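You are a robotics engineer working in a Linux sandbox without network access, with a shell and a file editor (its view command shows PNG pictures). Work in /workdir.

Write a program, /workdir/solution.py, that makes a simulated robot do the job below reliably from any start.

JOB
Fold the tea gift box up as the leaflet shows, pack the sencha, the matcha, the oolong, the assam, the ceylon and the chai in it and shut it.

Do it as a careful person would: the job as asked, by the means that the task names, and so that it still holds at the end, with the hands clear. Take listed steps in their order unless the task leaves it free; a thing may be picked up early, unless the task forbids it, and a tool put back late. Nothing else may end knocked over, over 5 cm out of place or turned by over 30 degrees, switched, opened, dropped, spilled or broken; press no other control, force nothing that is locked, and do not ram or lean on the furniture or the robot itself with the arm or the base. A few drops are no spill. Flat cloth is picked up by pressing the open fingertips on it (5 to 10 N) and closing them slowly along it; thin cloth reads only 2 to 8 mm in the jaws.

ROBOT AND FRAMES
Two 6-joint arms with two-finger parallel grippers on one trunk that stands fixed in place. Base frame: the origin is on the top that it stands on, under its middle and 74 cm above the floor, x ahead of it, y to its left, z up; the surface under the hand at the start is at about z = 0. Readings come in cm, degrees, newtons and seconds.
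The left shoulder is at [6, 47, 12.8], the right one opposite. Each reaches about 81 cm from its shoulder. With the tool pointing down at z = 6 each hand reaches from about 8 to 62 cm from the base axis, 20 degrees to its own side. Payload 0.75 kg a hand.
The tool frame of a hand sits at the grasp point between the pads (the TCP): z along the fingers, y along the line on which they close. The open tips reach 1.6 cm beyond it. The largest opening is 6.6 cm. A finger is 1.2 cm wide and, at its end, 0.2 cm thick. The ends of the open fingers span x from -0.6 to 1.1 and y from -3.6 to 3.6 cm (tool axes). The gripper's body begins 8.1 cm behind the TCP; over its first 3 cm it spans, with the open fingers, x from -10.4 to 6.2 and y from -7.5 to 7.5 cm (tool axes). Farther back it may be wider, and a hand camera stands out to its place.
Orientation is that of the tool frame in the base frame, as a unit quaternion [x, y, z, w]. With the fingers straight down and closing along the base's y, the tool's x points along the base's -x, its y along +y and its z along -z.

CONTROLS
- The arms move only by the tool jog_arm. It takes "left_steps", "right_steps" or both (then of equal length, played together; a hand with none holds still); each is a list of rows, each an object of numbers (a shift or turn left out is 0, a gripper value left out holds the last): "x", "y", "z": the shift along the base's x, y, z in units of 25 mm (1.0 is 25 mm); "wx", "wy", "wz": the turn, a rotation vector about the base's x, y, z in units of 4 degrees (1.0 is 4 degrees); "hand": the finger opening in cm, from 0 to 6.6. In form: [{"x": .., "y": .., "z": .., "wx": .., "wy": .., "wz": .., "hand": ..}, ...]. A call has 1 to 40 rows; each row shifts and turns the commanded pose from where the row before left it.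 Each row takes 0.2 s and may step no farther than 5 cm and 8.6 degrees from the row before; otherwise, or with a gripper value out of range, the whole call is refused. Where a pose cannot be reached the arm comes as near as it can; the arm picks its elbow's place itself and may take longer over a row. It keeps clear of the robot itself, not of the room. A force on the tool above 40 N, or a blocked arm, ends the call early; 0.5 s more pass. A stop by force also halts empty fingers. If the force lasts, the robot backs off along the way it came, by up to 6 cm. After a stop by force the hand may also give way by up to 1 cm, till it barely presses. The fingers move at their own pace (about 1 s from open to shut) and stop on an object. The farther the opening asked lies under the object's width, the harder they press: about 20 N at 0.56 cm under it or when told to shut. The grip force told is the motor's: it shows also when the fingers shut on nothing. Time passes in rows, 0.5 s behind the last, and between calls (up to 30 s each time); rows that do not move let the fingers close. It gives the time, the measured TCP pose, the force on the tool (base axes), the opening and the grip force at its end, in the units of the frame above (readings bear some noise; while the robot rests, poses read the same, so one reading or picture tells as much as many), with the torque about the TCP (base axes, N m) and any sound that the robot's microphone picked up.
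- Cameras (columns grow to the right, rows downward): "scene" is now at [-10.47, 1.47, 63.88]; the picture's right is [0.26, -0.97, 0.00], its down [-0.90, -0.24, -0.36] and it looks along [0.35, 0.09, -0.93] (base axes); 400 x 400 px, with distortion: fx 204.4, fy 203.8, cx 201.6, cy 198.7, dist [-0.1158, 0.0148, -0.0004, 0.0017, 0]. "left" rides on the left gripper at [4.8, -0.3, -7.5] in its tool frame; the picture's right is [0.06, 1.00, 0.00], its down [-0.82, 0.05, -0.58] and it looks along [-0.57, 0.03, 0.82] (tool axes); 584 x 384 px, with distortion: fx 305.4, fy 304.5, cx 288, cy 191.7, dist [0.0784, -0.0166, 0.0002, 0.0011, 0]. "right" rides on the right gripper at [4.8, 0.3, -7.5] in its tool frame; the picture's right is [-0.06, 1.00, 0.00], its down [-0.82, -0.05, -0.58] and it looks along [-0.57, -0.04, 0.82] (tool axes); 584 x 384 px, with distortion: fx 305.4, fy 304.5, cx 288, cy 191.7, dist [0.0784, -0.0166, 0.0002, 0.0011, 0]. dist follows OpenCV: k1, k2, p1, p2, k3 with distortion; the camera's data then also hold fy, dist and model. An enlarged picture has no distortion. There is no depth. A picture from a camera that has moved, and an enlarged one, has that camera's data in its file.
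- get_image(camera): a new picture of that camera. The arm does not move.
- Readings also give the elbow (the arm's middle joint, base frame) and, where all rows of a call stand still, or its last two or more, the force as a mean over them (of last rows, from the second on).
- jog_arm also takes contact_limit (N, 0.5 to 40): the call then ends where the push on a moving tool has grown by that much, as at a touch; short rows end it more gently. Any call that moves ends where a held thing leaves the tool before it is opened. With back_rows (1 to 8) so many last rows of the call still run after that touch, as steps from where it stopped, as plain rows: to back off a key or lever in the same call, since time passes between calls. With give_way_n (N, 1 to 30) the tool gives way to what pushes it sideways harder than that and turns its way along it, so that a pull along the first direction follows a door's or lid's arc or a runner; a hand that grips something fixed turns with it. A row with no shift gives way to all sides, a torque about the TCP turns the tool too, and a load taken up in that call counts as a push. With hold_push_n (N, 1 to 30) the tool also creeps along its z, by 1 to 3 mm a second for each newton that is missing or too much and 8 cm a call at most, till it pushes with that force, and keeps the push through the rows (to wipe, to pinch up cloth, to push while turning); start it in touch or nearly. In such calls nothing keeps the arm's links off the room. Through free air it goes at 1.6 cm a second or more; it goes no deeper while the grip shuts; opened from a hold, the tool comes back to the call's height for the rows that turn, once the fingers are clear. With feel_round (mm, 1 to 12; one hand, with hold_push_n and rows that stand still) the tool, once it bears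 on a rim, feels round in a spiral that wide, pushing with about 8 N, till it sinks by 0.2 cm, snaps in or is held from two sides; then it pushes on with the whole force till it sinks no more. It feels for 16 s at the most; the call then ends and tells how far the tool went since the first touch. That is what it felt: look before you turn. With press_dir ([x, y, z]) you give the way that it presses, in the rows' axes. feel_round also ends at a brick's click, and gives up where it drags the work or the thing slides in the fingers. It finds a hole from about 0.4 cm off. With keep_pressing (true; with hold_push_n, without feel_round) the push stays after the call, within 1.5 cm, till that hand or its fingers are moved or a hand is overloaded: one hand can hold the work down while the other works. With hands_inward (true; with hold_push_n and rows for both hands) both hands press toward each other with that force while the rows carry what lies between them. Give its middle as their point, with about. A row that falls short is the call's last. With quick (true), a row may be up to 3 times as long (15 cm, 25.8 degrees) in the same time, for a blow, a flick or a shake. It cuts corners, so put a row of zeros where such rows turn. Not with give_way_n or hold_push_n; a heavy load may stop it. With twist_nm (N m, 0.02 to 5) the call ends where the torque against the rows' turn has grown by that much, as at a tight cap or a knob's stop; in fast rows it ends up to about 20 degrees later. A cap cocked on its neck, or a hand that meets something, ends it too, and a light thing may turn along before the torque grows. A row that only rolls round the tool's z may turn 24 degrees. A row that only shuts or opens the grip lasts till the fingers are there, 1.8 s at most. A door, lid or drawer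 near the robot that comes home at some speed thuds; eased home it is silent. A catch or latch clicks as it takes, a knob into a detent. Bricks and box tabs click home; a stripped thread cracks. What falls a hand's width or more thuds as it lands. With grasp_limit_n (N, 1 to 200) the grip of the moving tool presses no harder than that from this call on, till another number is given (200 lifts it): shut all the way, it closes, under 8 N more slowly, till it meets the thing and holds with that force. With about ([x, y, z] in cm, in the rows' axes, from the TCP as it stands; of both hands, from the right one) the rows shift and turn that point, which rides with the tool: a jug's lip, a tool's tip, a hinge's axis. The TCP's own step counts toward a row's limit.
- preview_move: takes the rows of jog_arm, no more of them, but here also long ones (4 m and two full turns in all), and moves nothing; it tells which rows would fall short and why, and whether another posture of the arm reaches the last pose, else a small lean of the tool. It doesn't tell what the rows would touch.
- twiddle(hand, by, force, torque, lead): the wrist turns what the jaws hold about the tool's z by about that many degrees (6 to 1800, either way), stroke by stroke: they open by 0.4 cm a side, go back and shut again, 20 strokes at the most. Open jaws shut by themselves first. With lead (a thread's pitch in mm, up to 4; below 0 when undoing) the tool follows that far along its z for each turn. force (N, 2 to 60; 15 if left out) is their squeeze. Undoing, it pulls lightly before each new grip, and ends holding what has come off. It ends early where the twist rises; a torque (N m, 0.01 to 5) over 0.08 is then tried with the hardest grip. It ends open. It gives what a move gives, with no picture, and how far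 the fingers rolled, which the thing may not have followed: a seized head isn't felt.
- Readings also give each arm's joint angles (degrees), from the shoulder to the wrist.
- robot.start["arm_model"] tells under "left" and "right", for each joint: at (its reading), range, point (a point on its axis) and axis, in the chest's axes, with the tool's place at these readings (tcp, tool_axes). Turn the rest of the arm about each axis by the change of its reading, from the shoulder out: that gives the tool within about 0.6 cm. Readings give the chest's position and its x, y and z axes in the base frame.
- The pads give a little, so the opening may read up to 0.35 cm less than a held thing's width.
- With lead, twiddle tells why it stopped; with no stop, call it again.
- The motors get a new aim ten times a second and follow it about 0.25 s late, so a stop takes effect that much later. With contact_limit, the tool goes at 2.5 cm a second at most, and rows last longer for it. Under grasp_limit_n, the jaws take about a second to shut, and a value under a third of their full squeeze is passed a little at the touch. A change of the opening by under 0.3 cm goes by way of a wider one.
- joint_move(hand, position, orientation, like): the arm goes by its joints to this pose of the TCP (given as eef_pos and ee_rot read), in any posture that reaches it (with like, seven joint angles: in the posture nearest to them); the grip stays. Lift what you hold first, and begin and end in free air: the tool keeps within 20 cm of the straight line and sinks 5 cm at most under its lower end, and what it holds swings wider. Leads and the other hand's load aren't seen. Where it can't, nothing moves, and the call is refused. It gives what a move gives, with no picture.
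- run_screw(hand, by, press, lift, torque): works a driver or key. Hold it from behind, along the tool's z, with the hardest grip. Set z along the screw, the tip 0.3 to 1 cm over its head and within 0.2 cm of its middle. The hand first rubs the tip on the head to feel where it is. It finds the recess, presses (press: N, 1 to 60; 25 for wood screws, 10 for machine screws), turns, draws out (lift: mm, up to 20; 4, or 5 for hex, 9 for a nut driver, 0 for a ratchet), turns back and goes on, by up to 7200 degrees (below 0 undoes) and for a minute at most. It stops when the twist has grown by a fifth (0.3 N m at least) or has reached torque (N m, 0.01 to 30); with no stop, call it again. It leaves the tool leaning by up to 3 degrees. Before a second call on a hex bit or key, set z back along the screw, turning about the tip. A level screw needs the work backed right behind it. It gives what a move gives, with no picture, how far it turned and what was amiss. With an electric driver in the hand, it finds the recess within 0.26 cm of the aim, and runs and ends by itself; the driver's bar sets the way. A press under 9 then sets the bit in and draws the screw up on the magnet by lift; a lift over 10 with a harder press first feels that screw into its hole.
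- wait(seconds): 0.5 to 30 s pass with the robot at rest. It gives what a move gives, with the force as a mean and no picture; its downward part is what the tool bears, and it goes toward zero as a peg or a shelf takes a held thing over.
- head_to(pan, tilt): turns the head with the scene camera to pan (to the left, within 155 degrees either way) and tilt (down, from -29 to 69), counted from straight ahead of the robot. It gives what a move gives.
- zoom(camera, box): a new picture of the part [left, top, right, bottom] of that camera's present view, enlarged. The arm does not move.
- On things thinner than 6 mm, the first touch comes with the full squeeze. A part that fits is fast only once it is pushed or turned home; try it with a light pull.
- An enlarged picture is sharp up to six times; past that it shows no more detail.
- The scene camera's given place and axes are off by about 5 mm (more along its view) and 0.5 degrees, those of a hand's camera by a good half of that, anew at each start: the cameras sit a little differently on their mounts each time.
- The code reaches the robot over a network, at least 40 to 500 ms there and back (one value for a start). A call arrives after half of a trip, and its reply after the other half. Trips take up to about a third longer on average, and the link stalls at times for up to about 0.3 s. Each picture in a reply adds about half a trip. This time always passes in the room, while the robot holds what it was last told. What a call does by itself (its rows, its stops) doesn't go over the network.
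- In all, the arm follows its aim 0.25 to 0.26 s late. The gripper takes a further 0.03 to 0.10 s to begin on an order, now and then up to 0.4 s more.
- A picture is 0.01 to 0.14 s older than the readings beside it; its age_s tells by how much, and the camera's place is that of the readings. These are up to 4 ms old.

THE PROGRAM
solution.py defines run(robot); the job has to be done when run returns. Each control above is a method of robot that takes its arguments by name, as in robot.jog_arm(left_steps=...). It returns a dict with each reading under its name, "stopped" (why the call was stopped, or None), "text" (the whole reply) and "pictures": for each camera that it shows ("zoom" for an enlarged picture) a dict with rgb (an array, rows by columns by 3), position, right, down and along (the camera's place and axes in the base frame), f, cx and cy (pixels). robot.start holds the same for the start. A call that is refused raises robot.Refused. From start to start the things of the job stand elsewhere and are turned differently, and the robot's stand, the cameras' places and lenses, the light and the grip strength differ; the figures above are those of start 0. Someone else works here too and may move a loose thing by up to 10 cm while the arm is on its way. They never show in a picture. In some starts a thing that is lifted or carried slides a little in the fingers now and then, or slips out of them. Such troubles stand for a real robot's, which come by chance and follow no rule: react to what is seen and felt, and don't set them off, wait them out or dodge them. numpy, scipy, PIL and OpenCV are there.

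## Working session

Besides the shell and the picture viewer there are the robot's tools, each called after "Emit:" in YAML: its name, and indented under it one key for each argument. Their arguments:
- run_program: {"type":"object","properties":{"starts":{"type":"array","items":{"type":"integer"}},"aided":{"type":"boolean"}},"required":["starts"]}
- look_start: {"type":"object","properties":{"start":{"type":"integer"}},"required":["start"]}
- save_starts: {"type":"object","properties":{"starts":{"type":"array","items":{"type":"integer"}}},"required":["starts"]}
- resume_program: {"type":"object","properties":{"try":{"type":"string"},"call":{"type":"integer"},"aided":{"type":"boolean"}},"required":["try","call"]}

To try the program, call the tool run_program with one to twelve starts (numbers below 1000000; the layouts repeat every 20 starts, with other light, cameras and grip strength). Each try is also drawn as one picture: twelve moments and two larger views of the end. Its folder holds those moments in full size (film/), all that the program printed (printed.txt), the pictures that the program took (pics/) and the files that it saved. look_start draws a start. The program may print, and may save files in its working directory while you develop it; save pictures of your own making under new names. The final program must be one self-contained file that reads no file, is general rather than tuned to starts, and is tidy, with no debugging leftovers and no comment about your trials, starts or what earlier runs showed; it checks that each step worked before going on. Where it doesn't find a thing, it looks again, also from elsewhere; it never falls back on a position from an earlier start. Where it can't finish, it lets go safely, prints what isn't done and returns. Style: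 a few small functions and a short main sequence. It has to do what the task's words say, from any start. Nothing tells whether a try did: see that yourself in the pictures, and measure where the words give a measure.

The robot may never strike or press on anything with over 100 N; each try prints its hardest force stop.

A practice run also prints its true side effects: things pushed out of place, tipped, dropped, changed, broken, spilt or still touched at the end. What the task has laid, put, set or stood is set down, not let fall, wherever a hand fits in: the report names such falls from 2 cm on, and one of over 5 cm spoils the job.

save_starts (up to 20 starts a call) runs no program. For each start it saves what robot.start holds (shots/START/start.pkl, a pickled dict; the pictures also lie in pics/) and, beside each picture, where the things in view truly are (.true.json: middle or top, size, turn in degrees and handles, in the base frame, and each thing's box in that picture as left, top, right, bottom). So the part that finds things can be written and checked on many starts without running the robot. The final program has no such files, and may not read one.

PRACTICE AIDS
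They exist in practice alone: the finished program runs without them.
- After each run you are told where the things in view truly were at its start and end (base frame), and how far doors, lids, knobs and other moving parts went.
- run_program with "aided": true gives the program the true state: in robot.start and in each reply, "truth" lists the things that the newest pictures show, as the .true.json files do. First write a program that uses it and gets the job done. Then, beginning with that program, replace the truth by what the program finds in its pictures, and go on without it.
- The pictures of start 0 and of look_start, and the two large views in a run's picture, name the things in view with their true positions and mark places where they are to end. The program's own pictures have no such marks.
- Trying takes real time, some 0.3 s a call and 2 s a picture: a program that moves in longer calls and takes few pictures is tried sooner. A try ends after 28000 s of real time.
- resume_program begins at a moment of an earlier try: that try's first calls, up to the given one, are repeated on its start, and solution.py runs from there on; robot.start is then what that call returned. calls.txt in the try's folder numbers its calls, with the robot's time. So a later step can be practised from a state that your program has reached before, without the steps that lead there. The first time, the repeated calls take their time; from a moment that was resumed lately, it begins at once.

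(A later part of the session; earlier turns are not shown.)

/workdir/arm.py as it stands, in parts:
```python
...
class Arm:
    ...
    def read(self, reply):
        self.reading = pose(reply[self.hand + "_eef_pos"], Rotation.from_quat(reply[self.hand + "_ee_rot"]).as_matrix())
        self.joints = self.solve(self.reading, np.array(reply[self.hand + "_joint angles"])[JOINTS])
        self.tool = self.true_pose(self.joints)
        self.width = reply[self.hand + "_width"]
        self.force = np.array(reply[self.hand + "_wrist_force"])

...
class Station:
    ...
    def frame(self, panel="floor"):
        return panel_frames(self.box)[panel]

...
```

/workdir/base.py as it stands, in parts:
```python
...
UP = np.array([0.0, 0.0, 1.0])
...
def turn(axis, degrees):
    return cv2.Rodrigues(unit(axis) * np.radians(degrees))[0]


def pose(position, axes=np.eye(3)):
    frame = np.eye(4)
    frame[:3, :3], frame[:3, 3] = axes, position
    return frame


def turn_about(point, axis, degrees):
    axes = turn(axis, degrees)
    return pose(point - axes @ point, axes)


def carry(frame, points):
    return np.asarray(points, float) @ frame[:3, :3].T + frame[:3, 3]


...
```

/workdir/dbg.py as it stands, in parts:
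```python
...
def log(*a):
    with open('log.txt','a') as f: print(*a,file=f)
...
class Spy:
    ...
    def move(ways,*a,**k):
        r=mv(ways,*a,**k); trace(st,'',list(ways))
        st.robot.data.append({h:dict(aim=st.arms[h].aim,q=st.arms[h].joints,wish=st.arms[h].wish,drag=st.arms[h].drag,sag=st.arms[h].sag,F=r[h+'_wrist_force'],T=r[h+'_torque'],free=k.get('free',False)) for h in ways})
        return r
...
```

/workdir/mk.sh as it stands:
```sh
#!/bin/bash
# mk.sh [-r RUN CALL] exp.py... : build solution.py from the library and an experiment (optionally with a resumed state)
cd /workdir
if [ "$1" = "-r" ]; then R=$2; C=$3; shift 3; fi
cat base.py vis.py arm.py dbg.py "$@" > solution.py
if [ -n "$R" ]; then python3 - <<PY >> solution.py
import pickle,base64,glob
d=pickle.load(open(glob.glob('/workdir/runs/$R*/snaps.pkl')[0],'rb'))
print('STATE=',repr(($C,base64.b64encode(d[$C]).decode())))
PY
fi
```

Emit:
resume_program:
  try: "runs/011_start1"
  call: 11
  aided: true

```text
start 1: the program ran to its end; ended at 32 s after 4 calls; force stops 0; side effects: tea box is still touched; tea box left side is still touched; picture: runs/030_start1/film.png
truly, at the start (base frame, cm): tea gift box middle [16.7, 9.0, 0.2], turned -87.0 degrees; sencha middle [6.4, 29.3, 1.0], turned -135.0 degrees; tea gift box inside top [16.9, 9.0, 0.3], turned -87.0 degrees; matcha middle [4.8, -11.7, 1.0], turned -106.0 degrees; oolong middle [15.0, 28.7, 1.0], turned -110.0 degrees; assam middle [11.3, -13.6, 1.0], turned -99.0 degrees; ceylon middle [24.8, 28.7, 1.0], turned -88.0 degrees; chai middle [21.3, -14.9, 1.0], turned -101.0 degrees; orange t-shirt middle [41.0, 52.3, 2.2], its own corners (two of the hem, then the upper outer ends) [[38.7, 57.3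, 0.3], [41.6, 51.9, 0.2], [34.8, 49.1, 0.1], [52.5, 56.7, 0.2]], the middle of its top edge [44.5, 47.8, 0.2], 22% lying open; tea gift box left lid wing middle [33.8, 19.3, 0.2], turned to 0.0 degrees (shut 90.0, open 0.0); tea gift box left back ear middle [25.0, 19.9, 0.2], turned to 0.0 degrees (shut 90.0, open 0.0); tea gift box left side middle [16.1, 19.4, 0.2], turned to -0.0 degrees (shut 90.0, open 0.0); tea gift box lid middle [34.0, 9.9, 0.2], turned to 0.0 degrees (shut 90.0, open 0.0); box leaflet middle [52.8, 10.9, 13.4], turned -87.0 degrees; tea gift box lid flap middle [41.9, 10.4, 0.2], turned to -0.1 degrees (shut 90.0, open 0.0); tea gift box back wall middle [25.6, 9.5, 0.2], turned to 0.0 degrees (shut 90.0, open 0.0)
truly, at the end (base frame, cm): tea gift box middle [16.7, 9.0, 0.2], turned -87.0 degrees; sencha middle [6.4, 29.3, 1.0], turned -135.0 degrees; tea gift box inside top [16.9, 9.0, 0.3], turned -87.0 degrees; matcha middle [4.8, -11.7, 1.0], turned -106.0 degrees; oolong middle [15.0, 28.7, 1.0], turned -110.0 degrees; assam middle [11.3, -13.6, 1.0], turned -99.0 degrees; ceylon middle [24.8, 28.7, 1.0], turned -88.0 degrees; chai middle [21.3, -14.9, 1.0], turned -101.0 degrees; tea gift box left side middle [16.2, 19.4, 0.2], turned to 0.0 degrees (shut 90.0, open 0.0); tea gift box right side middle [17.3, -1.4, 0.2], turned to 0.1 degrees (shut 90.0, open 0.0); tea gift box left back ear middle [25.0, 19.9, 0.2], turned to 0.1 degrees (shut 90.0, open 0.0); tea gift box front wall middle [7.8, 8.6, 0.2], turned to 0.2 degrees (shut 90.0, open 0.0); tea gift box back wall middle [25.6, 9.5, 0.2], turned to 0.1 degrees (shut 90.0, open 0.0); tea gift box left front ear middle [7.0, 18.9, 0.2], turned to -0.0 degrees (shut 90.0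, open 0.0); tea gift box right front ear middle [8.1, -1.8, 0.2], turned to 0.0 degrees (shut 90.0, open 0.0); tea gift box wall top middle [5.2, 8.4, 0.2], turned to 0.0 degrees (shut 90.0, open 0.0)
truly, parts that move: tea gift box left lid wing turns from 90 (shut) to 0 (open) degrees: 0 at the start, 0 to 0 on the way, 0 at the end; tea gift box left back ear turns from 90 (shut) to 0 (open) degrees: 0 at the start, 0 to 0.1 on the way, 0.1 at the end; tea gift box left side turns from 90 (shut) to 0 (open) degrees: -0 at the start, -0 to -0 on the way, 0 at the end; tea gift box lid turns from 90 (shut) to 0 (open) degrees: 0 at the start, 0 to 0 on the way, 0 at the end; tea gift box lid flap turns from 90 (shut) to 0 (open) degrees: -0.1 at the start, -0.1 to -0.1 on the way, -0.1 at the end; tea gift box back wall turns from 90 (shut) to 0 (open) degrees: 0 at the start, 0 to 0.1 on the way, 0.1 at the end; tea gift box right side turns from 90 (shut) to 0 (open) degrees: 0.1 at the start, 0.1 to 0.1 on the way, 0.1 at the end; tea gift box front wall turns from 90 (shut) to 0 (open) degrees: 0.2 at the start, 0.2 to 0.2 on the way, 0.2 at the end
```

```bash
cd /workdir && cat $(ls -d runs/* | tail -1)/log.txt
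```

```text
#12 24.6  l 0.98,10.22,1.73 e -0.13,0.01,-0.01 F 1,-0,3 w6.6 | x=16.7 y=9.0 yaw=3
    above [-0.14 13.11  0.49] [ 0.82 13.32  0.49] LS 0.0 q5 22
#13 28.9  l 1.25,9.42,1.08 e 0.14,0.81,-0.66 F -3,18,8 w6.6 | x=16.7 y=9.0 yaw=3
    slid [ 0.18 12.35 -0.1 ] [ 1.14 12.54 -0.09] LS -0.0 q5 23
time_s: 28.9
left_eef_pos: [17.43, 18.94, 2.88]
left_ee_rot: [-0.119, 0.976, -0.183, 0.028]
left_wrist_force: [-3.8, 17.5, 8.3]
left_mean force: [-3.33, 16.21, 5.45]
left_still pressing with: 2
left_torque: [0.56, 0.23, -0.16]
left_width: 6.61
left_grasp_force: 0.0
left_joint angles: [65.7, -6.6, 0.0, 143.1, 8.4, 22.6, 72.4]
left_elbow: [6.99, 44.7, 43.29]
right_eef_pos: [16.78, 5.28, 2.05]
right_ee_rot: [0.684, -0.679, -0.199, -0.181]
right_wrist_force: [-1.4, -2.4, 23.5]
right_mean force: [-0.98, -2.92, 23.13]
right_torque: [-0.3, 0.1, 0.08]
right_width: 0.0
right_grasp_force: 23.9
right_joint angles: [74.9, 27.4, 0.0, 98.3, 21.3, 26.0, -32.4]
right_elbow: [10.99, -28.49, 36.7]
left joints allow a turn about the tool's z of: [250.0, -100.0]
chest position: [0.02, -0.0, 12.79]
chest axes: [[1.0, 0.0, 0.0002], [0.0, 1.0, 0.0001], [-0.0002, -0.0001, 1.0]]
head pan, tilt: [17.0, 68.8]
#14 30.8  l 1.25,9.41,1.08 e 0.13,0.80,-0.66 F -2,17,7 w6.6 | r -0.16,-3.13,0.40 e -0.16,-0.13,0.10 F -2,-4,23 w0.0 | x=16.7 y=9.0 yaw=3
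    wait [ 0.18 12.35 -0.09] [ 1.14 12.54 -0.08] LS -0.0 q5 23
#15 32.1  l 1.25,9.40,1.08 e 0.13,0.79,-0.66 F -2,17,5 w6.6 | r -0.16,-3.13,0.40 e -0.16,-0.13,0.10 F -1,-4,23 w0.0 | x=16.7 y=9.0 yaw=3
    zero [ 0.18 12.34 -0.09] [ 1.14 12.53 -0.08] LS 0.0 q5 23
```

```bash
cd /workdir && cat > e9.py <<'EOF'
def main(st):
    robot=st.robot; L,R=st.arms['left'],st.arms['right']
    F0=st.frame(); B=F0[:3,:3]; Y=np.array([0,1.,0]); A=np.array([.88,3.3,1.56]); TILT=22
    def P(p,tilt=TILT,yaw=12,roll=0):
        M=turn(UP,yaw)@turn([1,0,0],-tilt)@turn([0,1,0],roll)@np.diag([-1.,1,-1]); return F0@pose(np.array(p)-M@A,M)
    def tip(): return carry(np.linalg.inv(F0)@L.tool,A)
    def rep(s): log('   ',s,tip(),carry(np.linalg.inv(F0)@L.tool,A-[.98,0,0]),'LS',robot.seen.get('left side'),'q5 %.0f'%L.joints[4])
    opt=dict(hold_push_n=10,press_dir=(-B@Y).tolist(),keep_pressing=True)
    st.move({'left':[P([0,11.5,1.7])]},step=.12,**opt); rep('up')
    if robot.seen['left side']<3: return
    for roll,yaw in ((14,12),(28,12),(28,0),(28,-12)):
        st.move({'left':[P([0,11.5,1.7],TILT,yaw,roll)]},step=.4,**opt); rep(f'roll {roll} {yaw}')
    st.move({'left':[P([0,11.5,1.7],32,-12,28)]},step=.4,**opt); rep('tilt')
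    st.move({'left':[P([0,11.5,3],32,-12,28)]},step=.4); rep('up')
EOF
./mk.sh -r 030 13 e9.py
```

```text
(no output)
```

Emit:
resume_program:
  try: "runs/030_start1"
  call: 13
  aided: true

```text
start 1: the program ran to its end; ended at 41 s after 7 calls; force stops 0; side effects: tea box is still touched; picture: runs/031_start1/film.png
truly, at the start (base frame, cm): tea gift box middle [16.7, 9.0, 0.2], turned -87.0 degrees; sencha middle [6.4, 29.3, 1.0], turned -135.0 degrees; tea gift box inside top [16.9, 9.0, 0.3], turned -87.0 degrees; matcha middle [4.8, -11.7, 1.0], turned -106.0 degrees; oolong middle [15.0, 28.7, 1.0], turned -110.0 degrees; assam middle [11.3, -13.6, 1.0], turned -99.0 degrees; ceylon middle [24.8, 28.7, 1.0], turned -88.0 degrees; chai middle [21.3, -14.9, 1.0], turned -101.0 degrees; orange t-shirt middle [41.0, 52.3, 2.2], its own corners (two of the hem, then the upper outer ends) [[38.7, 57.3, 0.3], [41.6, 51.9, 0.2], [34.8, 49.1, 0.1], [52.5, 56.7, 0.2]], the middle of its top edge [44.5, 47.8, 0.2], 22% lying open; tea gift box left lid wing middle [33.8, 19.3, 0.2], turned to 0.0 degrees (shut 90.0, open 0.0); tea gift box left back ear middle [25.0, 19.9, 0.2], turned to 0.0 degrees (shut 90.0, open 0.0); tea gift box left side middle [16.1, 19.4, 0.2], turned to -0.0 degrees (shut 90.0, open 0.0); tea gift box lid middle [34.0, 9.9, 0.2], turned to 0.0 degrees (shut 90.0, open 0.0); box leaflet middle [52.8, 10.9, 13.4], turned -87.0 degrees; tea gift box lid flap middle [41.9, 10.4, 0.2], turned to -0.1 degrees (shut 90.0, open 0.0); tea gift box back wall middle [25.6, 9.5, 0.2], turned to 0.0 degrees (shut 90.0, open 0.0)
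truly, at the end (base frame, cm): tea gift box middle [16.7, 9.0, 0.2], turned -87.0 degrees; sencha middle [6.4, 29.3, 1.0], turned -135.0 degrees; tea gift box inside top [16.9, 9.0, 0.3], turned -87.0 degrees; matcha middle [4.8, -11.7, 1.0], turned -106.0 degrees; oolong middle [15.0, 28.7, 1.0], turned -110.0 degrees; assam middle [11.3, -13.6, 1.0], turned -99.0 degrees; ceylon middle [24.8, 28.7, 1.0], turned -88.0 degrees; chai middle [21.3, -14.9, 1.0], turned -101.0 degrees; tea gift box right side middle [17.3, -1.4, 0.2], turned to 0.1 degrees (shut 90.0, open 0.0); tea gift box front wall middle [7.8, 8.5, 0.2], turned to 0.2 degrees (shut 90.0, open 0.0); tea gift box back wall middle [25.6, 9.5, 0.2], turned to 0.1 degrees (shut 90.0, open 0.0); tea gift box left side middle [16.2, 19.4, 0.2], turned to 0.6 degrees (shut 90.0, open 0.0); tea gift box right front ear middle [8.1, -1.9, 0.2], turned to 0.0 degrees (shut 90.0, open 0.0); tea gift box wall top middle [5.2, 8.4, 0.2], turned to 0.0 degrees (shut 90.0, open 0.0); tea gift box right back ear middle [26.1, -0.9, 0.2], turned to 0.1 degrees (shut 90.0, open 0.0); tea gift box left back ear middle [25.0, 19.9, 0.2], turned to 0.1 degrees (shut 90.0, open 0.0)
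truly, parts that move: tea gift box left lid wing turns from 90 (shut) to 0 (open) degrees: 0 at the start, 0 to 0 on the way, 0 at the end; tea gift box left back ear turns from 90 (shut) to 0 (open) degrees: 0 at the start, 0 to 0.1 on the way, 0.1 at the end; tea gift box left side turns from 90 (shut) to 0 (open) degrees: -0 at the start, -0 to 9.9 on the way, 0.6 at the end; tea gift box lid turns from 90 (shut) to 0 (open) degrees: 0 at the start, 0 to 0 on the way, 0 at the end; tea gift box lid flap turns from 90 (shut) to 0 (open) degrees: -0.1 at the start, -0.1 to -0.1 on the way, -0.1 at the end; tea gift box back wall turns from 90 (shut) to 0 (open) degrees: 0 at the start, 0 to 0.1 on the way, 0.1 at the end; tea gift box right side turns from 90 (shut) to 0 (open) degrees: 0.1 at the start, 0.1 to 0.1 on the way, 0.1 at the end; tea gift box front wall turns from 90 (shut) to 0 (open) degrees: 0.2 at the start, 0.2 to 0.2 on the way, 0.2 at the end
```

```bash
cd /workdir && cat $(ls -d runs/* | tail -1)/log.txt
```

```text
#14 32.0  l 1.26,9.29,1.77 e 0.15,0.68,-1.17 F -0,18,-6 w6.6 | x=16.7 y=9.0 yaw=3 LS=10
    up [ 0.2  12.27  0.7 ] [ 1.17 12.45  0.71] LS 9.9 q5 27
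#15 33.6  l 1.22,9.35,1.68 e 0.11,0.79,-1.15 F -4,25,1 w6.6 | x=16.7 y=9.0 yaw=3 LS=5
    roll 14 12 [ 0.19 12.37  0.7 ] [ 1.15 12.47  0.48] LS 5.3 q5 37
#16 35.0  l 1.21,6.30,2.58 e 0.13,-2.21,-0.14 F -4,3,2 w6.6 | x=16.7 y=9.0 yaw=3
    roll 28 12 [0.14 9.29 1.57] [1.02 9.3  1.14] LS 0.6 q5 49
#17 36.4  l 0.57,4.68,2.49 e 0.14,-3.67,-0.23 F -3,4,0 w6.6 | x=16.7 y=9.0 yaw=3
    roll 28 0 [0.16 7.84 1.49] [1.02 7.66 1.07] LS 0.6 q5 56
#18 37.9  l -0.11,3.13,2.37 e 0.12,-5.21,-0.35 F -3,4,0 w6.6 | x=16.7 y=9.0 yaw=3
    roll 28 -12 [0.16 6.3  1.38] [0.97 5.95 0.95] LS 0.6 q5 62
#19 39.2  l 0.05,1.81,2.62 e 0.23,-6.74,-0.64 F 3,-5,-3 w6.6 | x=16.7 y=9.0 yaw=3
    tilt [0.25 4.77 1.09] [1.05 4.36 0.7 ] LS 0.6 q5 60
#20 41.0  l 0.12,1.36,3.89 e 0.31,-7.20,-0.66 F -1,1,-5 w6.6 | x=16.7 y=9.0 yaw=3
    up [0.31 4.32 2.37] [1.1  3.91 1.98] LS 0.6 q5 62
```

```bash
cd /workdir && cat > e9.py <<'EOF'
def main(st):
    robot=st.robot; L,R=st.arms['left'],st.arms['right']; L.sag=np.array([0.1,-.4,-.45,0,-.15,0])
    F0=st.frame(); B=F0[:3,:3]; Y=np.array([0,1.,0]); A=np.array([.88,3.3,1.56]); TILT=20
    def P(p,tilt=TILT,yaw=35,roll=0):
        M=turn(UP,yaw)@turn([0,1,0],roll)@turn([1,0,0],-tilt)@np.diag([-1.,1,-1]); return F0@pose(np.array(p)-M@A,M)
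    def tip(): return carry(np.linalg.inv(F0)@L.tool,A)
    def rep(s): log('   ',s,tip(),carry(np.linalg.inv(F0)@L.tool,A-[.98,0,0]),'LS',robot.seen.get('left side'),'q5 %.0f'%L.joints[4])
    st.move({'left':[P([0,13.4,1.5]),P([0,13.1,.5])]},step=.6,free=True); rep('above')
    st.move({'left':[P([0,13.1,.5])]*3+[P([0,11.5,.5])]+[P([0,11.5,.5])]*2},step=.15,hold_push_n=2,press_dir=[0,0,-1],keep_pressing=True); rep('slid')
    opt=dict(hold_push_n=10,press_dir=(-B@Y).tolist(),keep_pressing=True)
    st.move({'left':[P([0,11.5,1.5])]},step=.12,**opt); rep('up')
    if robot.seen['left side']<3: return
    for roll,yaw in ((7,35),(14,35),(21,35),(28,35),(28,20),(28,5),(28,-10)):
        st.move({'left':[P([0,11.5,1.5],TILT,yaw,roll)]},step=.4,**opt); rep(f'roll {roll} {yaw}')
        if robot.seen['left side']<1.5: return
    st.move({'left':[P([0,11.5,1.5],32,-10,28)]},step=.4,**opt); rep('tilt')
    st.move({'left':[P([0,11.5,3],32,-10,28)]},step=.4); rep('up')
EOF
./mk.sh -r 011 11 e9.py
```

```text
(no output)
```

Emit:
resume_program:
  try: "runs/011_start1"
  call: 11
  aided: true

```text
start 1: the program ran to its end; ended at 32 s after 3 calls; force stops 0; side effects: tea box is still touched; picture: runs/032_start1/film.png
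truly, at the start (base frame, cm): tea gift box middle [16.7, 9.0, 0.2], turned -87.0 degrees; sencha middle [6.4, 29.3, 1.0], turned -135.0 degrees; tea gift box inside top [16.9, 9.0, 0.3], turned -87.0 degrees; matcha middle [4.8, -11.7, 1.0], turned -106.0 degrees; oolong middle [15.0, 28.7, 1.0], turned -110.0 degrees; assam middle [11.3, -13.6, 1.0], turned -99.0 degrees; ceylon middle [24.8, 28.7, 1.0], turned -88.0 degrees; chai middle [21.3, -14.9, 1.0], turned -101.0 degrees; orange t-shirt middle [41.0, 52.3, 2.2], its own corners (two of the hem, then the upper outer ends) [[38.7, 57.3, 0.3], [41.6, 51.9, 0.2], [34.8, 49.1, 0.1], [52.5, 56.7, 0.2]], the middle of its top edge [44.5, 47.8, 0.2], 22% lying open; tea gift box left lid wing middle [33.8, 19.3, 0.2], turned to 0.0 degrees (shut 90.0, open 0.0); tea gift box left back ear middle [25.0, 19.9, 0.2], turned to 0.0 degrees (shut 90.0, open 0.0); tea gift box left side middle [16.1, 19.4, 0.2], turned to -0.0 degrees (shut 90.0, open 0.0); tea gift box lid middle [34.0, 9.9, 0.2], turned to 0.0 degrees (shut 90.0, open 0.0); box leaflet middle [52.8, 10.9, 13.4], turned -87.0 degrees; tea gift box lid flap middle [41.9, 10.4, 0.2], turned to -0.1 degrees (shut 90.0, open 0.0); tea gift box back wall middle [25.6, 9.5, 0.2], turned to 0.0 degrees (shut 90.0, open 0.0)
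truly, at the end (base frame, cm): tea gift box middle [16.7, 9.0, 0.2], turned -87.0 degrees; sencha middle [6.4, 29.3, 1.0], turned -135.0 degrees; tea gift box inside top [16.9, 9.1, 0.3], turned -87.0 degrees; matcha middle [4.8, -11.7, 1.0], turned -106.0 degrees; oolong middle [15.0, 28.7, 1.0], turned -110.0 degrees; assam middle [11.3, -13.6, 1.0], turned -99.0 degrees; ceylon middle [24.8, 28.7, 1.0], turned -88.0 degrees; chai middle [21.3, -14.9, 1.0], turned -101.0 degrees; tea gift box left side middle [16.2, 19.4, 0.2], turned to 0.0 degrees (shut 90.0, open 0.0); tea gift box right side middle [17.3, -1.4, 0.2], turned to 0.1 degrees (shut 90.0, open 0.0); tea gift box left back ear middle [25.0, 19.9, 0.2], turned to 0.1 degrees (shut 90.0, open 0.0); tea gift box front wall middle [7.8, 8.6, 0.2], turned to 0.2 degrees (shut 90.0, open 0.0); tea gift box back wall middle [25.6, 9.5, 0.2], turned to 0.1 degrees (shut 90.0, open 0.0); tea gift box right front ear middle [8.1, -1.8, 0.2], turned to 0.0 degrees (shut 90.0, open 0.0); tea gift box wall top middle [5.2, 8.4, 0.2], turned to 0.0 degrees (shut 90.0, open 0.0); tea gift box right back ear middle [26.1, -0.9, 0.2], turned to 0.1 degrees (shut 90.0, open 0.0)
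truly, parts that move: tea gift box left lid wing turns from 90 (shut) to 0 (open) degrees: 0 at the start, 0 to 0 on the way, 0 at the end; tea gift box left back ear turns from 90 (shut) to 0 (open) degrees: 0 at the start, 0 to 0.1 on the way, 0.1 at the end; tea gift box left side turns from 90 (shut) to 0 (open) degrees: -0 at the start, -0 to -0 on the way, 0 at the end; tea gift box lid turns from 90 (shut) to 0 (open) degrees: 0 at the start, 0 to 0 on the way, 0 at the end; tea gift box lid flap turns from 90 (shut) to 0 (open) degrees: -0.1 at the start, -0.1 to -0.1 on the way, -0.1 at the end; tea gift box back wall turns from 90 (shut) to 0 (open) degrees: 0 at the start, 0 to 0.1 on the way, 0.1 at the end; tea gift box right side turns from 90 (shut) to 0 (open) degrees: 0.1 at the start, 0.1 to 0.1 on the way, 0.1 at the end; tea gift box front wall turns from 90 (shut) to 0 (open) degrees: 0.2 at the start, 0.2 to 0.2 on the way, 0.2 at the end
```

```bash
cd /workdir && cat $(ls -d runs/* | tail -1)/log.txt
```

```text
#12 25.0  l 2.08,10.76,1.65 e -0.10,-0.08,0.02 F 0,-1,3 w6.6 | x=16.7 y=9.0 yaw=3
    above [-0.09 13.02  0.5 ] [ 0.71 13.58  0.5 ] LS 0.0 q5 25
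#13 29.2  l 2.21,9.31,1.29 e 0.03,0.07,-0.34 F -2,6,7 w6.6 | x=16.7 y=9.0 yaw=3
    slid [ 0.03 11.59  0.19] [ 0.83 12.15  0.2 ] LS -0.0 q5 26
#14 32.0  l 2.22,5.35,2.85 e 0.04,-3.89,0.22 F -2,6,-1 w6.6 | x=16.7 y=9.0 yaw=3
    up [0.04 7.6  1.7 ] [0.84 8.16 1.69] LS 0.0 q5 30
```

```bash
cd /workdir && python3 - <<'EOF'
s=open('e9.py').read()
s=s.replace("""    st.move({'left':[P([0,13.1,.5])]*3+[P([0,11.5,.5])]+[P([0,11.5,.5])]*2},step=.15,hold_push_n=2,press_dir=[0,0,-1],keep_pressing=True); rep('slid')
""","""    dn=dict(hold_push_n=3,press_dir=[0,0,-1],keep_pressing=True)
    st.move({'left':[P([0,13.1,.5])]*3},**dn); rep('down')
    st.move({'left':[P([0,12.3,.5])]},step=.12,**dn); rep('slid')
    st.move({'left':[P([0,11.5,.5])]},step=.12,**dn); rep('slid')
    if tip()[1]<12.1: return
""")
open('e9.py','w').write(s)
EOF
./mk.sh -r 011 11 e9.py
```

```text
(no output)
```

Emit:
resume_program:
  try: "runs/011_start1"
  call: 11
  aided: true

```text
start 1: the program ran to its end; ended at 34 s after 5 calls; force stops 0; side effects: tea box is still touched; picture: runs/033_start1/film.png
truly, at the start (base frame, cm): tea gift box middle [16.7, 9.0, 0.2], turned -87.0 degrees; sencha middle [6.4, 29.3, 1.0], turned -135.0 degrees; tea gift box inside top [16.9, 9.0, 0.3], turned -87.0 degrees; matcha middle [4.8, -11.7, 1.0], turned -106.0 degrees; oolong middle [15.0, 28.7, 1.0], turned -110.0 degrees; assam middle [11.3, -13.6, 1.0], turned -99.0 degrees; ceylon middle [24.8, 28.7, 1.0], turned -88.0 degrees; chai middle [21.3, -14.9, 1.0], turned -101.0 degrees; orange t-shirt middle [41.0, 52.3, 2.2], its own corners (two of the hem, then the upper outer ends) [[38.7, 57.3, 0.3], [41.6, 51.9, 0.2], [34.8, 49.1, 0.1], [52.5, 56.7, 0.2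]], the middle of its top edge [44.5, 47.8, 0.2], 22% lying open; tea gift box left lid wing middle [33.8, 19.3, 0.2], turned to 0.0 degrees (shut 90.0, open 0.0); tea gift box left back ear middle [25.0, 19.9, 0.2], turned to 0.0 degrees (shut 90.0, open 0.0); tea gift box left side middle [16.1, 19.4, 0.2], turned to -0.0 degrees (shut 90.0, open 0.0); tea gift box lid middle [34.0, 9.9, 0.2], turned to 0.0 degrees (shut 90.0, open 0.0); box leaflet middle [52.8, 10.9, 13.4], turned -87.0 degrees; tea gift box lid flap middle [41.9, 10.4, 0.2], turned to -0.1 degrees (shut 90.0, open 0.0); tea gift box back wall middle [25.6, 9.5, 0.2], turned to 0.0 degrees (shut 90.0, open 0.0)
truly, at the end (base frame, cm): tea gift box middle [16.7, 9.0, 0.2], turned -87.0 degrees; sencha middle [6.4, 29.3, 1.0], turned -135.0 degrees; tea gift box inside top [16.9, 9.0, 0.3], turned -87.0 degrees; matcha middle [4.8, -11.7, 1.0], turned -106.0 degrees; oolong middle [15.0, 28.7, 1.0], turned -110.0 degrees; assam middle [11.3, -13.6, 1.0], turned -99.0 degrees; ceylon middle [24.8, 28.7, 1.0], turned -88.0 degrees; chai middle [21.3, -14.9, 1.0], turned -101.0 degrees; tea gift box left side middle [16.2, 19.4, 0.2], turned to 1.0 degrees (shut 90.0, open 0.0); tea gift box right side middle [17.3, -1.4, 0.2], turned to 0.1 degrees (shut 90.0, open 0.0); tea gift box left back ear middle [25.0, 19.9, 0.2], turned to 0.2 degrees (shut 90.0, open 0.0); tea gift box front wall middle [7.8, 8.6, 0.2], turned to 0.2 degrees (shut 90.0, open 0.0); tea gift box back wall middle [25.6, 9.5, 0.2], turned to 0.1 degrees (shut 90.0, open 0.0); tea gift box right front ear middle [8.1, -1.8, 0.2], turned to 0.0 degrees (shut 90.0, open 0.0); tea gift box wall top middle [5.2, 8.4, 0.2],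 turned to 0.0 degrees (shut 90.0, open 0.0); tea gift box right back ear middle [26.1, -0.9, 0.2], turned to 0.1 degrees (shut 90.0, open 0.0)
truly, parts that move: tea gift box left lid wing turns from 90 (shut) to 0 (open) degrees: 0 at the start, 0 to 0 on the way, 0 at the end; tea gift box left back ear turns from 90 (shut) to 0 (open) degrees: 0 at the start, 0 to 0.2 on the way, 0.2 at the end; tea gift box left side turns from 90 (shut) to 0 (open) degrees: -0 at the start, -0.1 to 1 on the way, 1 at the end; tea gift box lid turns from 90 (shut) to 0 (open) degrees: 0 at the start, 0 to 0 on the way, 0 at the end; tea gift box lid flap turns from 90 (shut) to 0 (open) degrees: -0.1 at the start, -0.1 to -0.1 on the way, -0.1 at the end; tea gift box back wall turns from 90 (shut) to 0 (open) degrees: 0 at the start, 0 to 0.1 on the way, 0.1 at the end; tea gift box right side turns from 90 (shut) to 0 (open) degrees: 0.1 at the start, 0.1 to 0.1 on the way, 0.1 at the end; tea gift box front wall turns from 90 (shut) to 0 (open) degrees: 0.2 at the start, 0.2 to 0.2 on the way, 0.2 at the end
```

```bash
cd /workdir && cat $(ls -d runs/* | tail -1)/log.txt
```

```text
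#12 25.0  l 2.08,10.76,1.65 e -0.10,-0.08,0.02 F 0,-1,3 w6.6 | x=16.7 y=9.0 yaw=3
    above [-0.09 13.02  0.5 ] [ 0.71 13.58  0.5 ] LS 0.0 q5 25
#13 26.6  l 2.07,10.79,1.31 e -0.11,-0.05,-0.32 F 0,-2,3 w6.6 | x=16.7 y=9.0 yaw=3
    down [-0.1  13.07  0.18] [ 0.71 13.62  0.18] LS 0.0 q5 25
#14 28.9  l 2.20,10.04,1.33 e 0.02,-0.00,-0.29 F -2,5,-1 w6.6 | x=16.7 y=9.0 yaw=3
    slid [ 0.02 12.31  0.22] [ 0.82 12.87  0.23] LS 0.0 q5 26
#15 31.3  l 2.20,9.92,1.24 e 0.02,0.68,-0.39 F -3,16,9 w6.6 | x=16.7 y=9.0 yaw=3
    slid [ 0.05 12.23  0.17] [ 0.85 12.79  0.19] LS -0.1 q5 27
#16 34.0  l 2.17,6.60,3.07 e -0.01,-2.64,0.44 F -1,5,-0 w6.6 | x=16.7 y=9.0 yaw=3 LS=1
    up [-0.01  8.84  1.91] [0.79 9.4  1.91] LS 1.0 q5 30
```

```bash
cd /workdir && python3 - <<'EOF'
s=open('e9.py').read()
s=s.replace("""    st.move({'left':[P([0,13.1,.5])]*3},**dn); rep('down')
    st.move({'left':[P([0,12.3,.5])]},step=.12,**dn); rep('slid')
    st.move({'left':[P([0,11.5,.5])]},step=.12,**dn); rep('slid')
""","""    st.move({'left':[P([0,13.1,-.1])]*3},step=.3,**dn); rep('down')
    st.move({'left':[P([0,11.5,-.1])]*3},step=.15,**dn); rep('slid')
""").replace('hold_push_n=3','hold_push_n=4').replace("1.5],TILT","0.9],TILT").replace("P([0,11.5,1.5])","P([0,11.5,.9])").replace("1.5],32",".9],32")
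open('e9.py','w').write(s)
EOF
./mk.sh -r 011 11 e9.py
```

```text
(no output)
```

Emit:
resume_program:
  try: "runs/011_start1"
  call: 11
  aided: true

```text
start 1: the program ran to its end; ended at 31 s after 3 calls; force stops 0; side effects: tea box is still touched; picture: runs/034_start1/film.png
truly, at the start (base frame, cm): tea gift box middle [16.7, 9.0, 0.2], turned -87.0 degrees; sencha middle [6.4, 29.3, 1.0], turned -135.0 degrees; tea gift box inside top [16.9, 9.0, 0.3], turned -87.0 degrees; matcha middle [4.8, -11.7, 1.0], turned -106.0 degrees; oolong middle [15.0, 28.7, 1.0], turned -110.0 degrees; assam middle [11.3, -13.6, 1.0], turned -99.0 degrees; ceylon middle [24.8, 28.7, 1.0], turned -88.0 degrees; chai middle [21.3, -14.9, 1.0], turned -101.0 degrees; orange t-shirt middle [41.0, 52.3, 2.2], its own corners (two of the hem, then the upper outer ends) [[38.7, 57.3, 0.3], [41.6, 51.9, 0.2], [34.8, 49.1, 0.1], [52.5, 56.7, 0.2]], the middle of its top edge [44.5, 47.8, 0.2], 22% lying open; tea gift box left lid wing middle [33.8, 19.3, 0.2], turned to 0.0 degrees (shut 90.0, open 0.0); tea gift box left back ear middle [25.0, 19.9, 0.2], turned to 0.0 degrees (shut 90.0, open 0.0); tea gift box left side middle [16.1, 19.4, 0.2], turned to -0.0 degrees (shut 90.0, open 0.0); tea gift box lid middle [34.0, 9.9, 0.2], turned to 0.0 degrees (shut 90.0, open 0.0); box leaflet middle [52.8, 10.9, 13.4], turned -87.0 degrees; tea gift box lid flap middle [41.9, 10.4, 0.2], turned to -0.1 degrees (shut 90.0, open 0.0); tea gift box back wall middle [25.6, 9.5, 0.2], turned to 0.0 degrees (shut 90.0, open 0.0)
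truly, at the end (base frame, cm): tea gift box middle [16.7, 9.0, 0.2], turned -87.0 degrees; sencha middle [6.4, 29.3, 1.0], turned -135.0 degrees; tea gift box inside top [16.9, 9.1, 0.3], turned -87.0 degrees; matcha middle [4.8, -11.7, 1.0], turned -106.0 degrees; oolong middle [15.0, 28.7, 1.0], turned -110.0 degrees; assam middle [11.3, -13.6, 1.0], turned -99.0 degrees; ceylon middle [24.8, 28.7, 1.0], turned -88.0 degrees; chai middle [21.3, -14.9, 1.0], turned -101.0 degrees; tea gift box left side middle [16.2, 19.4, 0.2], turned to 0.0 degrees (shut 90.0, open 0.0); tea gift box right side middle [17.3, -1.4, 0.2], turned to 0.1 degrees (shut 90.0, open 0.0); tea gift box left back ear middle [25.0, 19.9, 0.2], turned to 0.3 degrees (shut 90.0, open 0.0); tea gift box front wall middle [7.8, 8.6, 0.2], turned to 0.2 degrees (shut 90.0, open 0.0); tea gift box back wall middle [25.6, 9.5, 0.2], turned to 0.1 degrees (shut 90.0, open 0.0); tea gift box right front ear middle [8.1, -1.8, 0.2], turned to 0.0 degrees (shut 90.0, open 0.0); tea gift box wall top middle [5.2, 8.4, 0.2], turned to 0.0 degrees (shut 90.0, open 0.0); tea gift box right back ear middle [26.1, -0.9, 0.2], turned to 0.1 degrees (shut 90.0, open 0.0)
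truly, parts that move: tea gift box left lid wing turns from 90 (shut) to 0 (open) degrees: 0 at the start, 0 to 0 on the way, 0 at the end; tea gift box left back ear turns from 90 (shut) to 0 (open) degrees: 0 at the start, 0 to 0.3 on the way, 0.3 at the end; tea gift box left side turns from 90 (shut) to 0 (open) degrees: -0 at the start, -0 to -0 on the way, 0 at the end; tea gift box lid turns from 90 (shut) to 0 (open) degrees: 0 at the start, 0 to 0 on the way, 0 at the end; tea gift box lid flap turns from 90 (shut) to 0 (open) degrees: -0.1 at the start, -0.1 to -0.1 on the way, -0.1 at the end; tea gift box back wall turns from 90 (shut) to 0 (open) degrees: 0 at the start, 0 to 0.1 on the way, 0.1 at the end; tea gift box right side turns from 90 (shut) to 0 (open) degrees: 0.1 at the start, 0.1 to 0.1 on the way, 0.1 at the end; tea gift box front wall turns from 90 (shut) to 0 (open) degrees: 0.2 at the start, 0.2 to 0.2 on the way, 0.2 at the end
```

```bash
cd /workdir && cat $(ls -d runs/* | tail -1)/log.txt
```

```text
#12 24.8  l 2.07,10.79,1.64 e -0.11,-0.05,0.01 F 0,-1,3 w6.6 | x=16.7 y=9.0 yaw=3
    above [-0.1  13.05  0.49] [ 0.71 13.61  0.49] LS 0.0 q5 25
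#13 26.8  l 1.98,10.99,1.02 e -0.20,0.15,-0.01 F -0,-2,-3 w6.6 | x=16.7 y=9.0 yaw=3
    down [-0.21 13.26 -0.08] [ 0.6  13.82 -0.08] LS 0.0 q5 25
#14 30.4  l 2.23,9.33,1.53 e 0.05,0.08,0.51 F -1,3,-4 w6.6 | x=16.7 y=9.0 yaw=3
    slid [ 0.04 11.6   0.44] [ 0.84 12.16  0.45] LS 0.0 q5 27
```

```bash
cd /workdir
cat > e9.py <<'EOF'
def main(st):
    robot=st.robot; L,R=st.arms['left'],st.arms['right']; L.sag=np.array([0.1,-.4,-.45,0,-.15,0])
    F0=st.frame(); B=F0[:3,:3]; Y=np.array([0,1.,0]); A=np.array([.88,3.3,1.56]); TILT=20
    def P(p,tilt=TILT,yaw=35,roll=0):
        M=turn(UP,yaw)@turn([0,1,0],roll)@turn([1,0,0],-tilt)@np.diag([-1.,1,-1]); return F0@pose(np.array(p)-M@A,M)
    def tip(): return carry(np.linalg.inv(F0)@L.tool,A)
    def rep(s): log('   ',s,tip(),carry(np.linalg.inv(F0)@L.tool,A-[.98,0,0]),'LS',robot.seen.get('left side'),'q5 %.0f'%L.joints[4])
    st.move({'left':[P([0,13.4,1.5]),P([3,13,1.]),P([3,13,.2]),(P([2.7,13,-.1]),-4*UP),(P([0,12.1,-.1]),-4*UP)]},step=.4); rep('slid'); p0=tip()
    if tip()[1]<12.1 or tip()[2]>.1: return
    def way(th,F=14,roll=0,yaw=35,dr=0,tilt=TILT):
        T=turn_about([0,8.15,.15],[1,0,0],th); return P(carry(T,p0-dr*Y),tilt,yaw,roll),B@T[:3,:3]@[0,-F,min(th/3,3)]
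    st.move({'left':[way(0),way(4),way(8)]},step=.2); rep('up')
    if robot.seen['left side']<3: return
    for roll,yaw in ((7,35),(14,35),(21,35),(28,35),(28,20),(28,5),(28,-10)):
        st.move({'left':[way(8,14,roll,yaw)]},step=.4); rep(f'roll {roll} {yaw}')
        if robot.seen['left side']<1.5: return
    st.move({'left':[way(8,4,28,-10,.7,32)]},step=.2); rep('in')
    st.move({'left':[way(25,0,15,0,1.,32)]},step=.5); rep('up')
EOF
./mk.sh -r 011 11 e9.py
```

```text
(no output)
```

Emit:
resume_program:
  try: "runs/011_start1"
  call: 11
  aided: true

```text
start 1: the program ran to its end; ended at 32 s after 2 calls; force stops 0; side effects: tea box is still touched; picture: runs/035_start1/film.png
truly, at the start (base frame, cm): tea gift box middle [16.7, 9.0, 0.2], turned -87.0 degrees; sencha middle [6.4, 29.3, 1.0], turned -135.0 degrees; tea gift box inside top [16.9, 9.0, 0.3], turned -87.0 degrees; matcha middle [4.8, -11.7, 1.0], turned -106.0 degrees; oolong middle [15.0, 28.7, 1.0], turned -110.0 degrees; assam middle [11.3, -13.6, 1.0], turned -99.0 degrees; ceylon middle [24.8, 28.7, 1.0], turned -88.0 degrees; chai middle [21.3, -14.9, 1.0], turned -101.0 degrees; orange t-shirt middle [41.0, 52.3, 2.2], its own corners (two of the hem, then the upper outer ends) [[38.7, 57.3, 0.3], [41.6, 51.9, 0.2], [34.8, 49.1, 0.1], [52.5, 56.7, 0.2]], the middle of its top edge [44.5, 47.8, 0.2], 22% lying open; tea gift box left lid wing middle [33.8, 19.3, 0.2], turned to 0.0 degrees (shut 90.0, open 0.0); tea gift box left back ear middle [25.0, 19.9, 0.2], turned to 0.0 degrees (shut 90.0, open 0.0); tea gift box left side middle [16.1, 19.4, 0.2], turned to -0.0 degrees (shut 90.0, open 0.0); tea gift box lid middle [34.0, 9.9, 0.2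], turned to 0.0 degrees (shut 90.0, open 0.0); box leaflet middle [52.8, 10.9, 13.4], turned -87.0 degrees; tea gift box lid flap middle [41.9, 10.4, 0.2], turned to -0.1 degrees (shut 90.0, open 0.0); tea gift box back wall middle [25.6, 9.5, 0.2], turned to 0.0 degrees (shut 90.0, open 0.0)
truly, at the end (base frame, cm): tea gift box middle [16.7, 9.0, 0.2], turned -87.0 degrees; sencha middle [6.4, 29.3, 1.0], turned -135.0 degrees; tea gift box inside top [16.9, 9.0, 0.3], turned -87.0 degrees; matcha middle [4.8, -11.7, 1.0], turned -106.0 degrees; oolong middle [15.0, 28.7, 1.0], turned -110.0 degrees; assam middle [11.3, -13.6, 1.0], turned -99.0 degrees; ceylon middle [24.8, 28.7, 1.0], turned -88.0 degrees; chai middle [21.3, -14.9, 1.0], turned -101.0 degrees; tea gift box left side middle [16.2, 19.4, 0.2], turned to 0.4 degrees (shut 90.0, open 0.0); tea gift box right side middle [17.3, -1.4, 0.2], turned to 0.1 degrees (shut 90.0, open 0.0); tea gift box left back ear middle [25.0, 19.9, 0.2], turned to 0.0 degrees (shut 90.0, open 0.0); tea gift box front wall middle [7.8, 8.6, 0.2], turned to 0.2 degrees (shut 90.0, open 0.0); tea gift box back wall middle [25.6, 9.5, 0.2], turned to 0.1 degrees (shut 90.0, open 0.0); tea gift box right front ear middle [8.1, -1.8, 0.2], turned to 0.0 degrees (shut 90.0, open 0.0); tea gift box wall top middle [5.2, 8.4, 0.2], turned to 0.0 degrees (shut 90.0, open 0.0); tea gift box right back ear middle [26.1, -0.9, 0.2], turned to 0.1 degrees (shut 90.0, open 0.0)
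truly, parts that move: tea gift box left lid wing turns from 90 (shut) to 0 (open) degrees: 0 at the start, 0 to 0 on the way, 0 at the end; tea gift box left back ear turns from 90 (shut) to 0 (open) degrees: 0 at the start, 0 to 0 on the way, 0 at the end; tea gift box left side turns from 90 (shut) to 0 (open) degrees: -0 at the start, -0 to 0.4 on the way, 0.4 at the end; tea gift box lid turns from 90 (shut) to 0 (open) degrees: 0 at the start, 0 to 0 on the way, 0 at the end; tea gift box lid flap turns from 90 (shut) to 0 (open) degrees: -0.1 at the start, -0.1 to -0.1 on the way, -0.1 at the end; tea gift box back wall turns from 90 (shut) to 0 (open) degrees: 0 at the start, 0 to 0.1 on the way, 0.1 at the end; tea gift box right side turns from 90 (shut) to 0 (open) degrees: 0.1 at the start, 0.1 to 0.1 on the way, 0.1 at the end; tea gift box front wall turns from 90 (shut) to 0 (open) degrees: 0.2 at the start, 0.2 to 0.2 on the way, 0.2 at the end
```

```bash
cd /workdir && cat $(ls -d runs/* | tail -1)/log.txt
```

```text
#12 29.2  l 2.79,10.33,1.05 e 0.61,0.49,0.02 F 5,0,6 w6.6 | x=16.7 y=9.0 yaw=3
    slid [ 0.63 12.62 -0.05] [ 1.43 13.18 -0.04] LS 0.0 q5 26
#13 32.0  l 2.57,8.96,2.67 e -0.24,-1.39,0.97 F -0,-0,-4 w6.6 | x=16.7 y=9.0 yaw=3
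    up [ 0.45 11.23  1.45] [ 1.27 11.77  1.44] LS 0.4 q5 26
```

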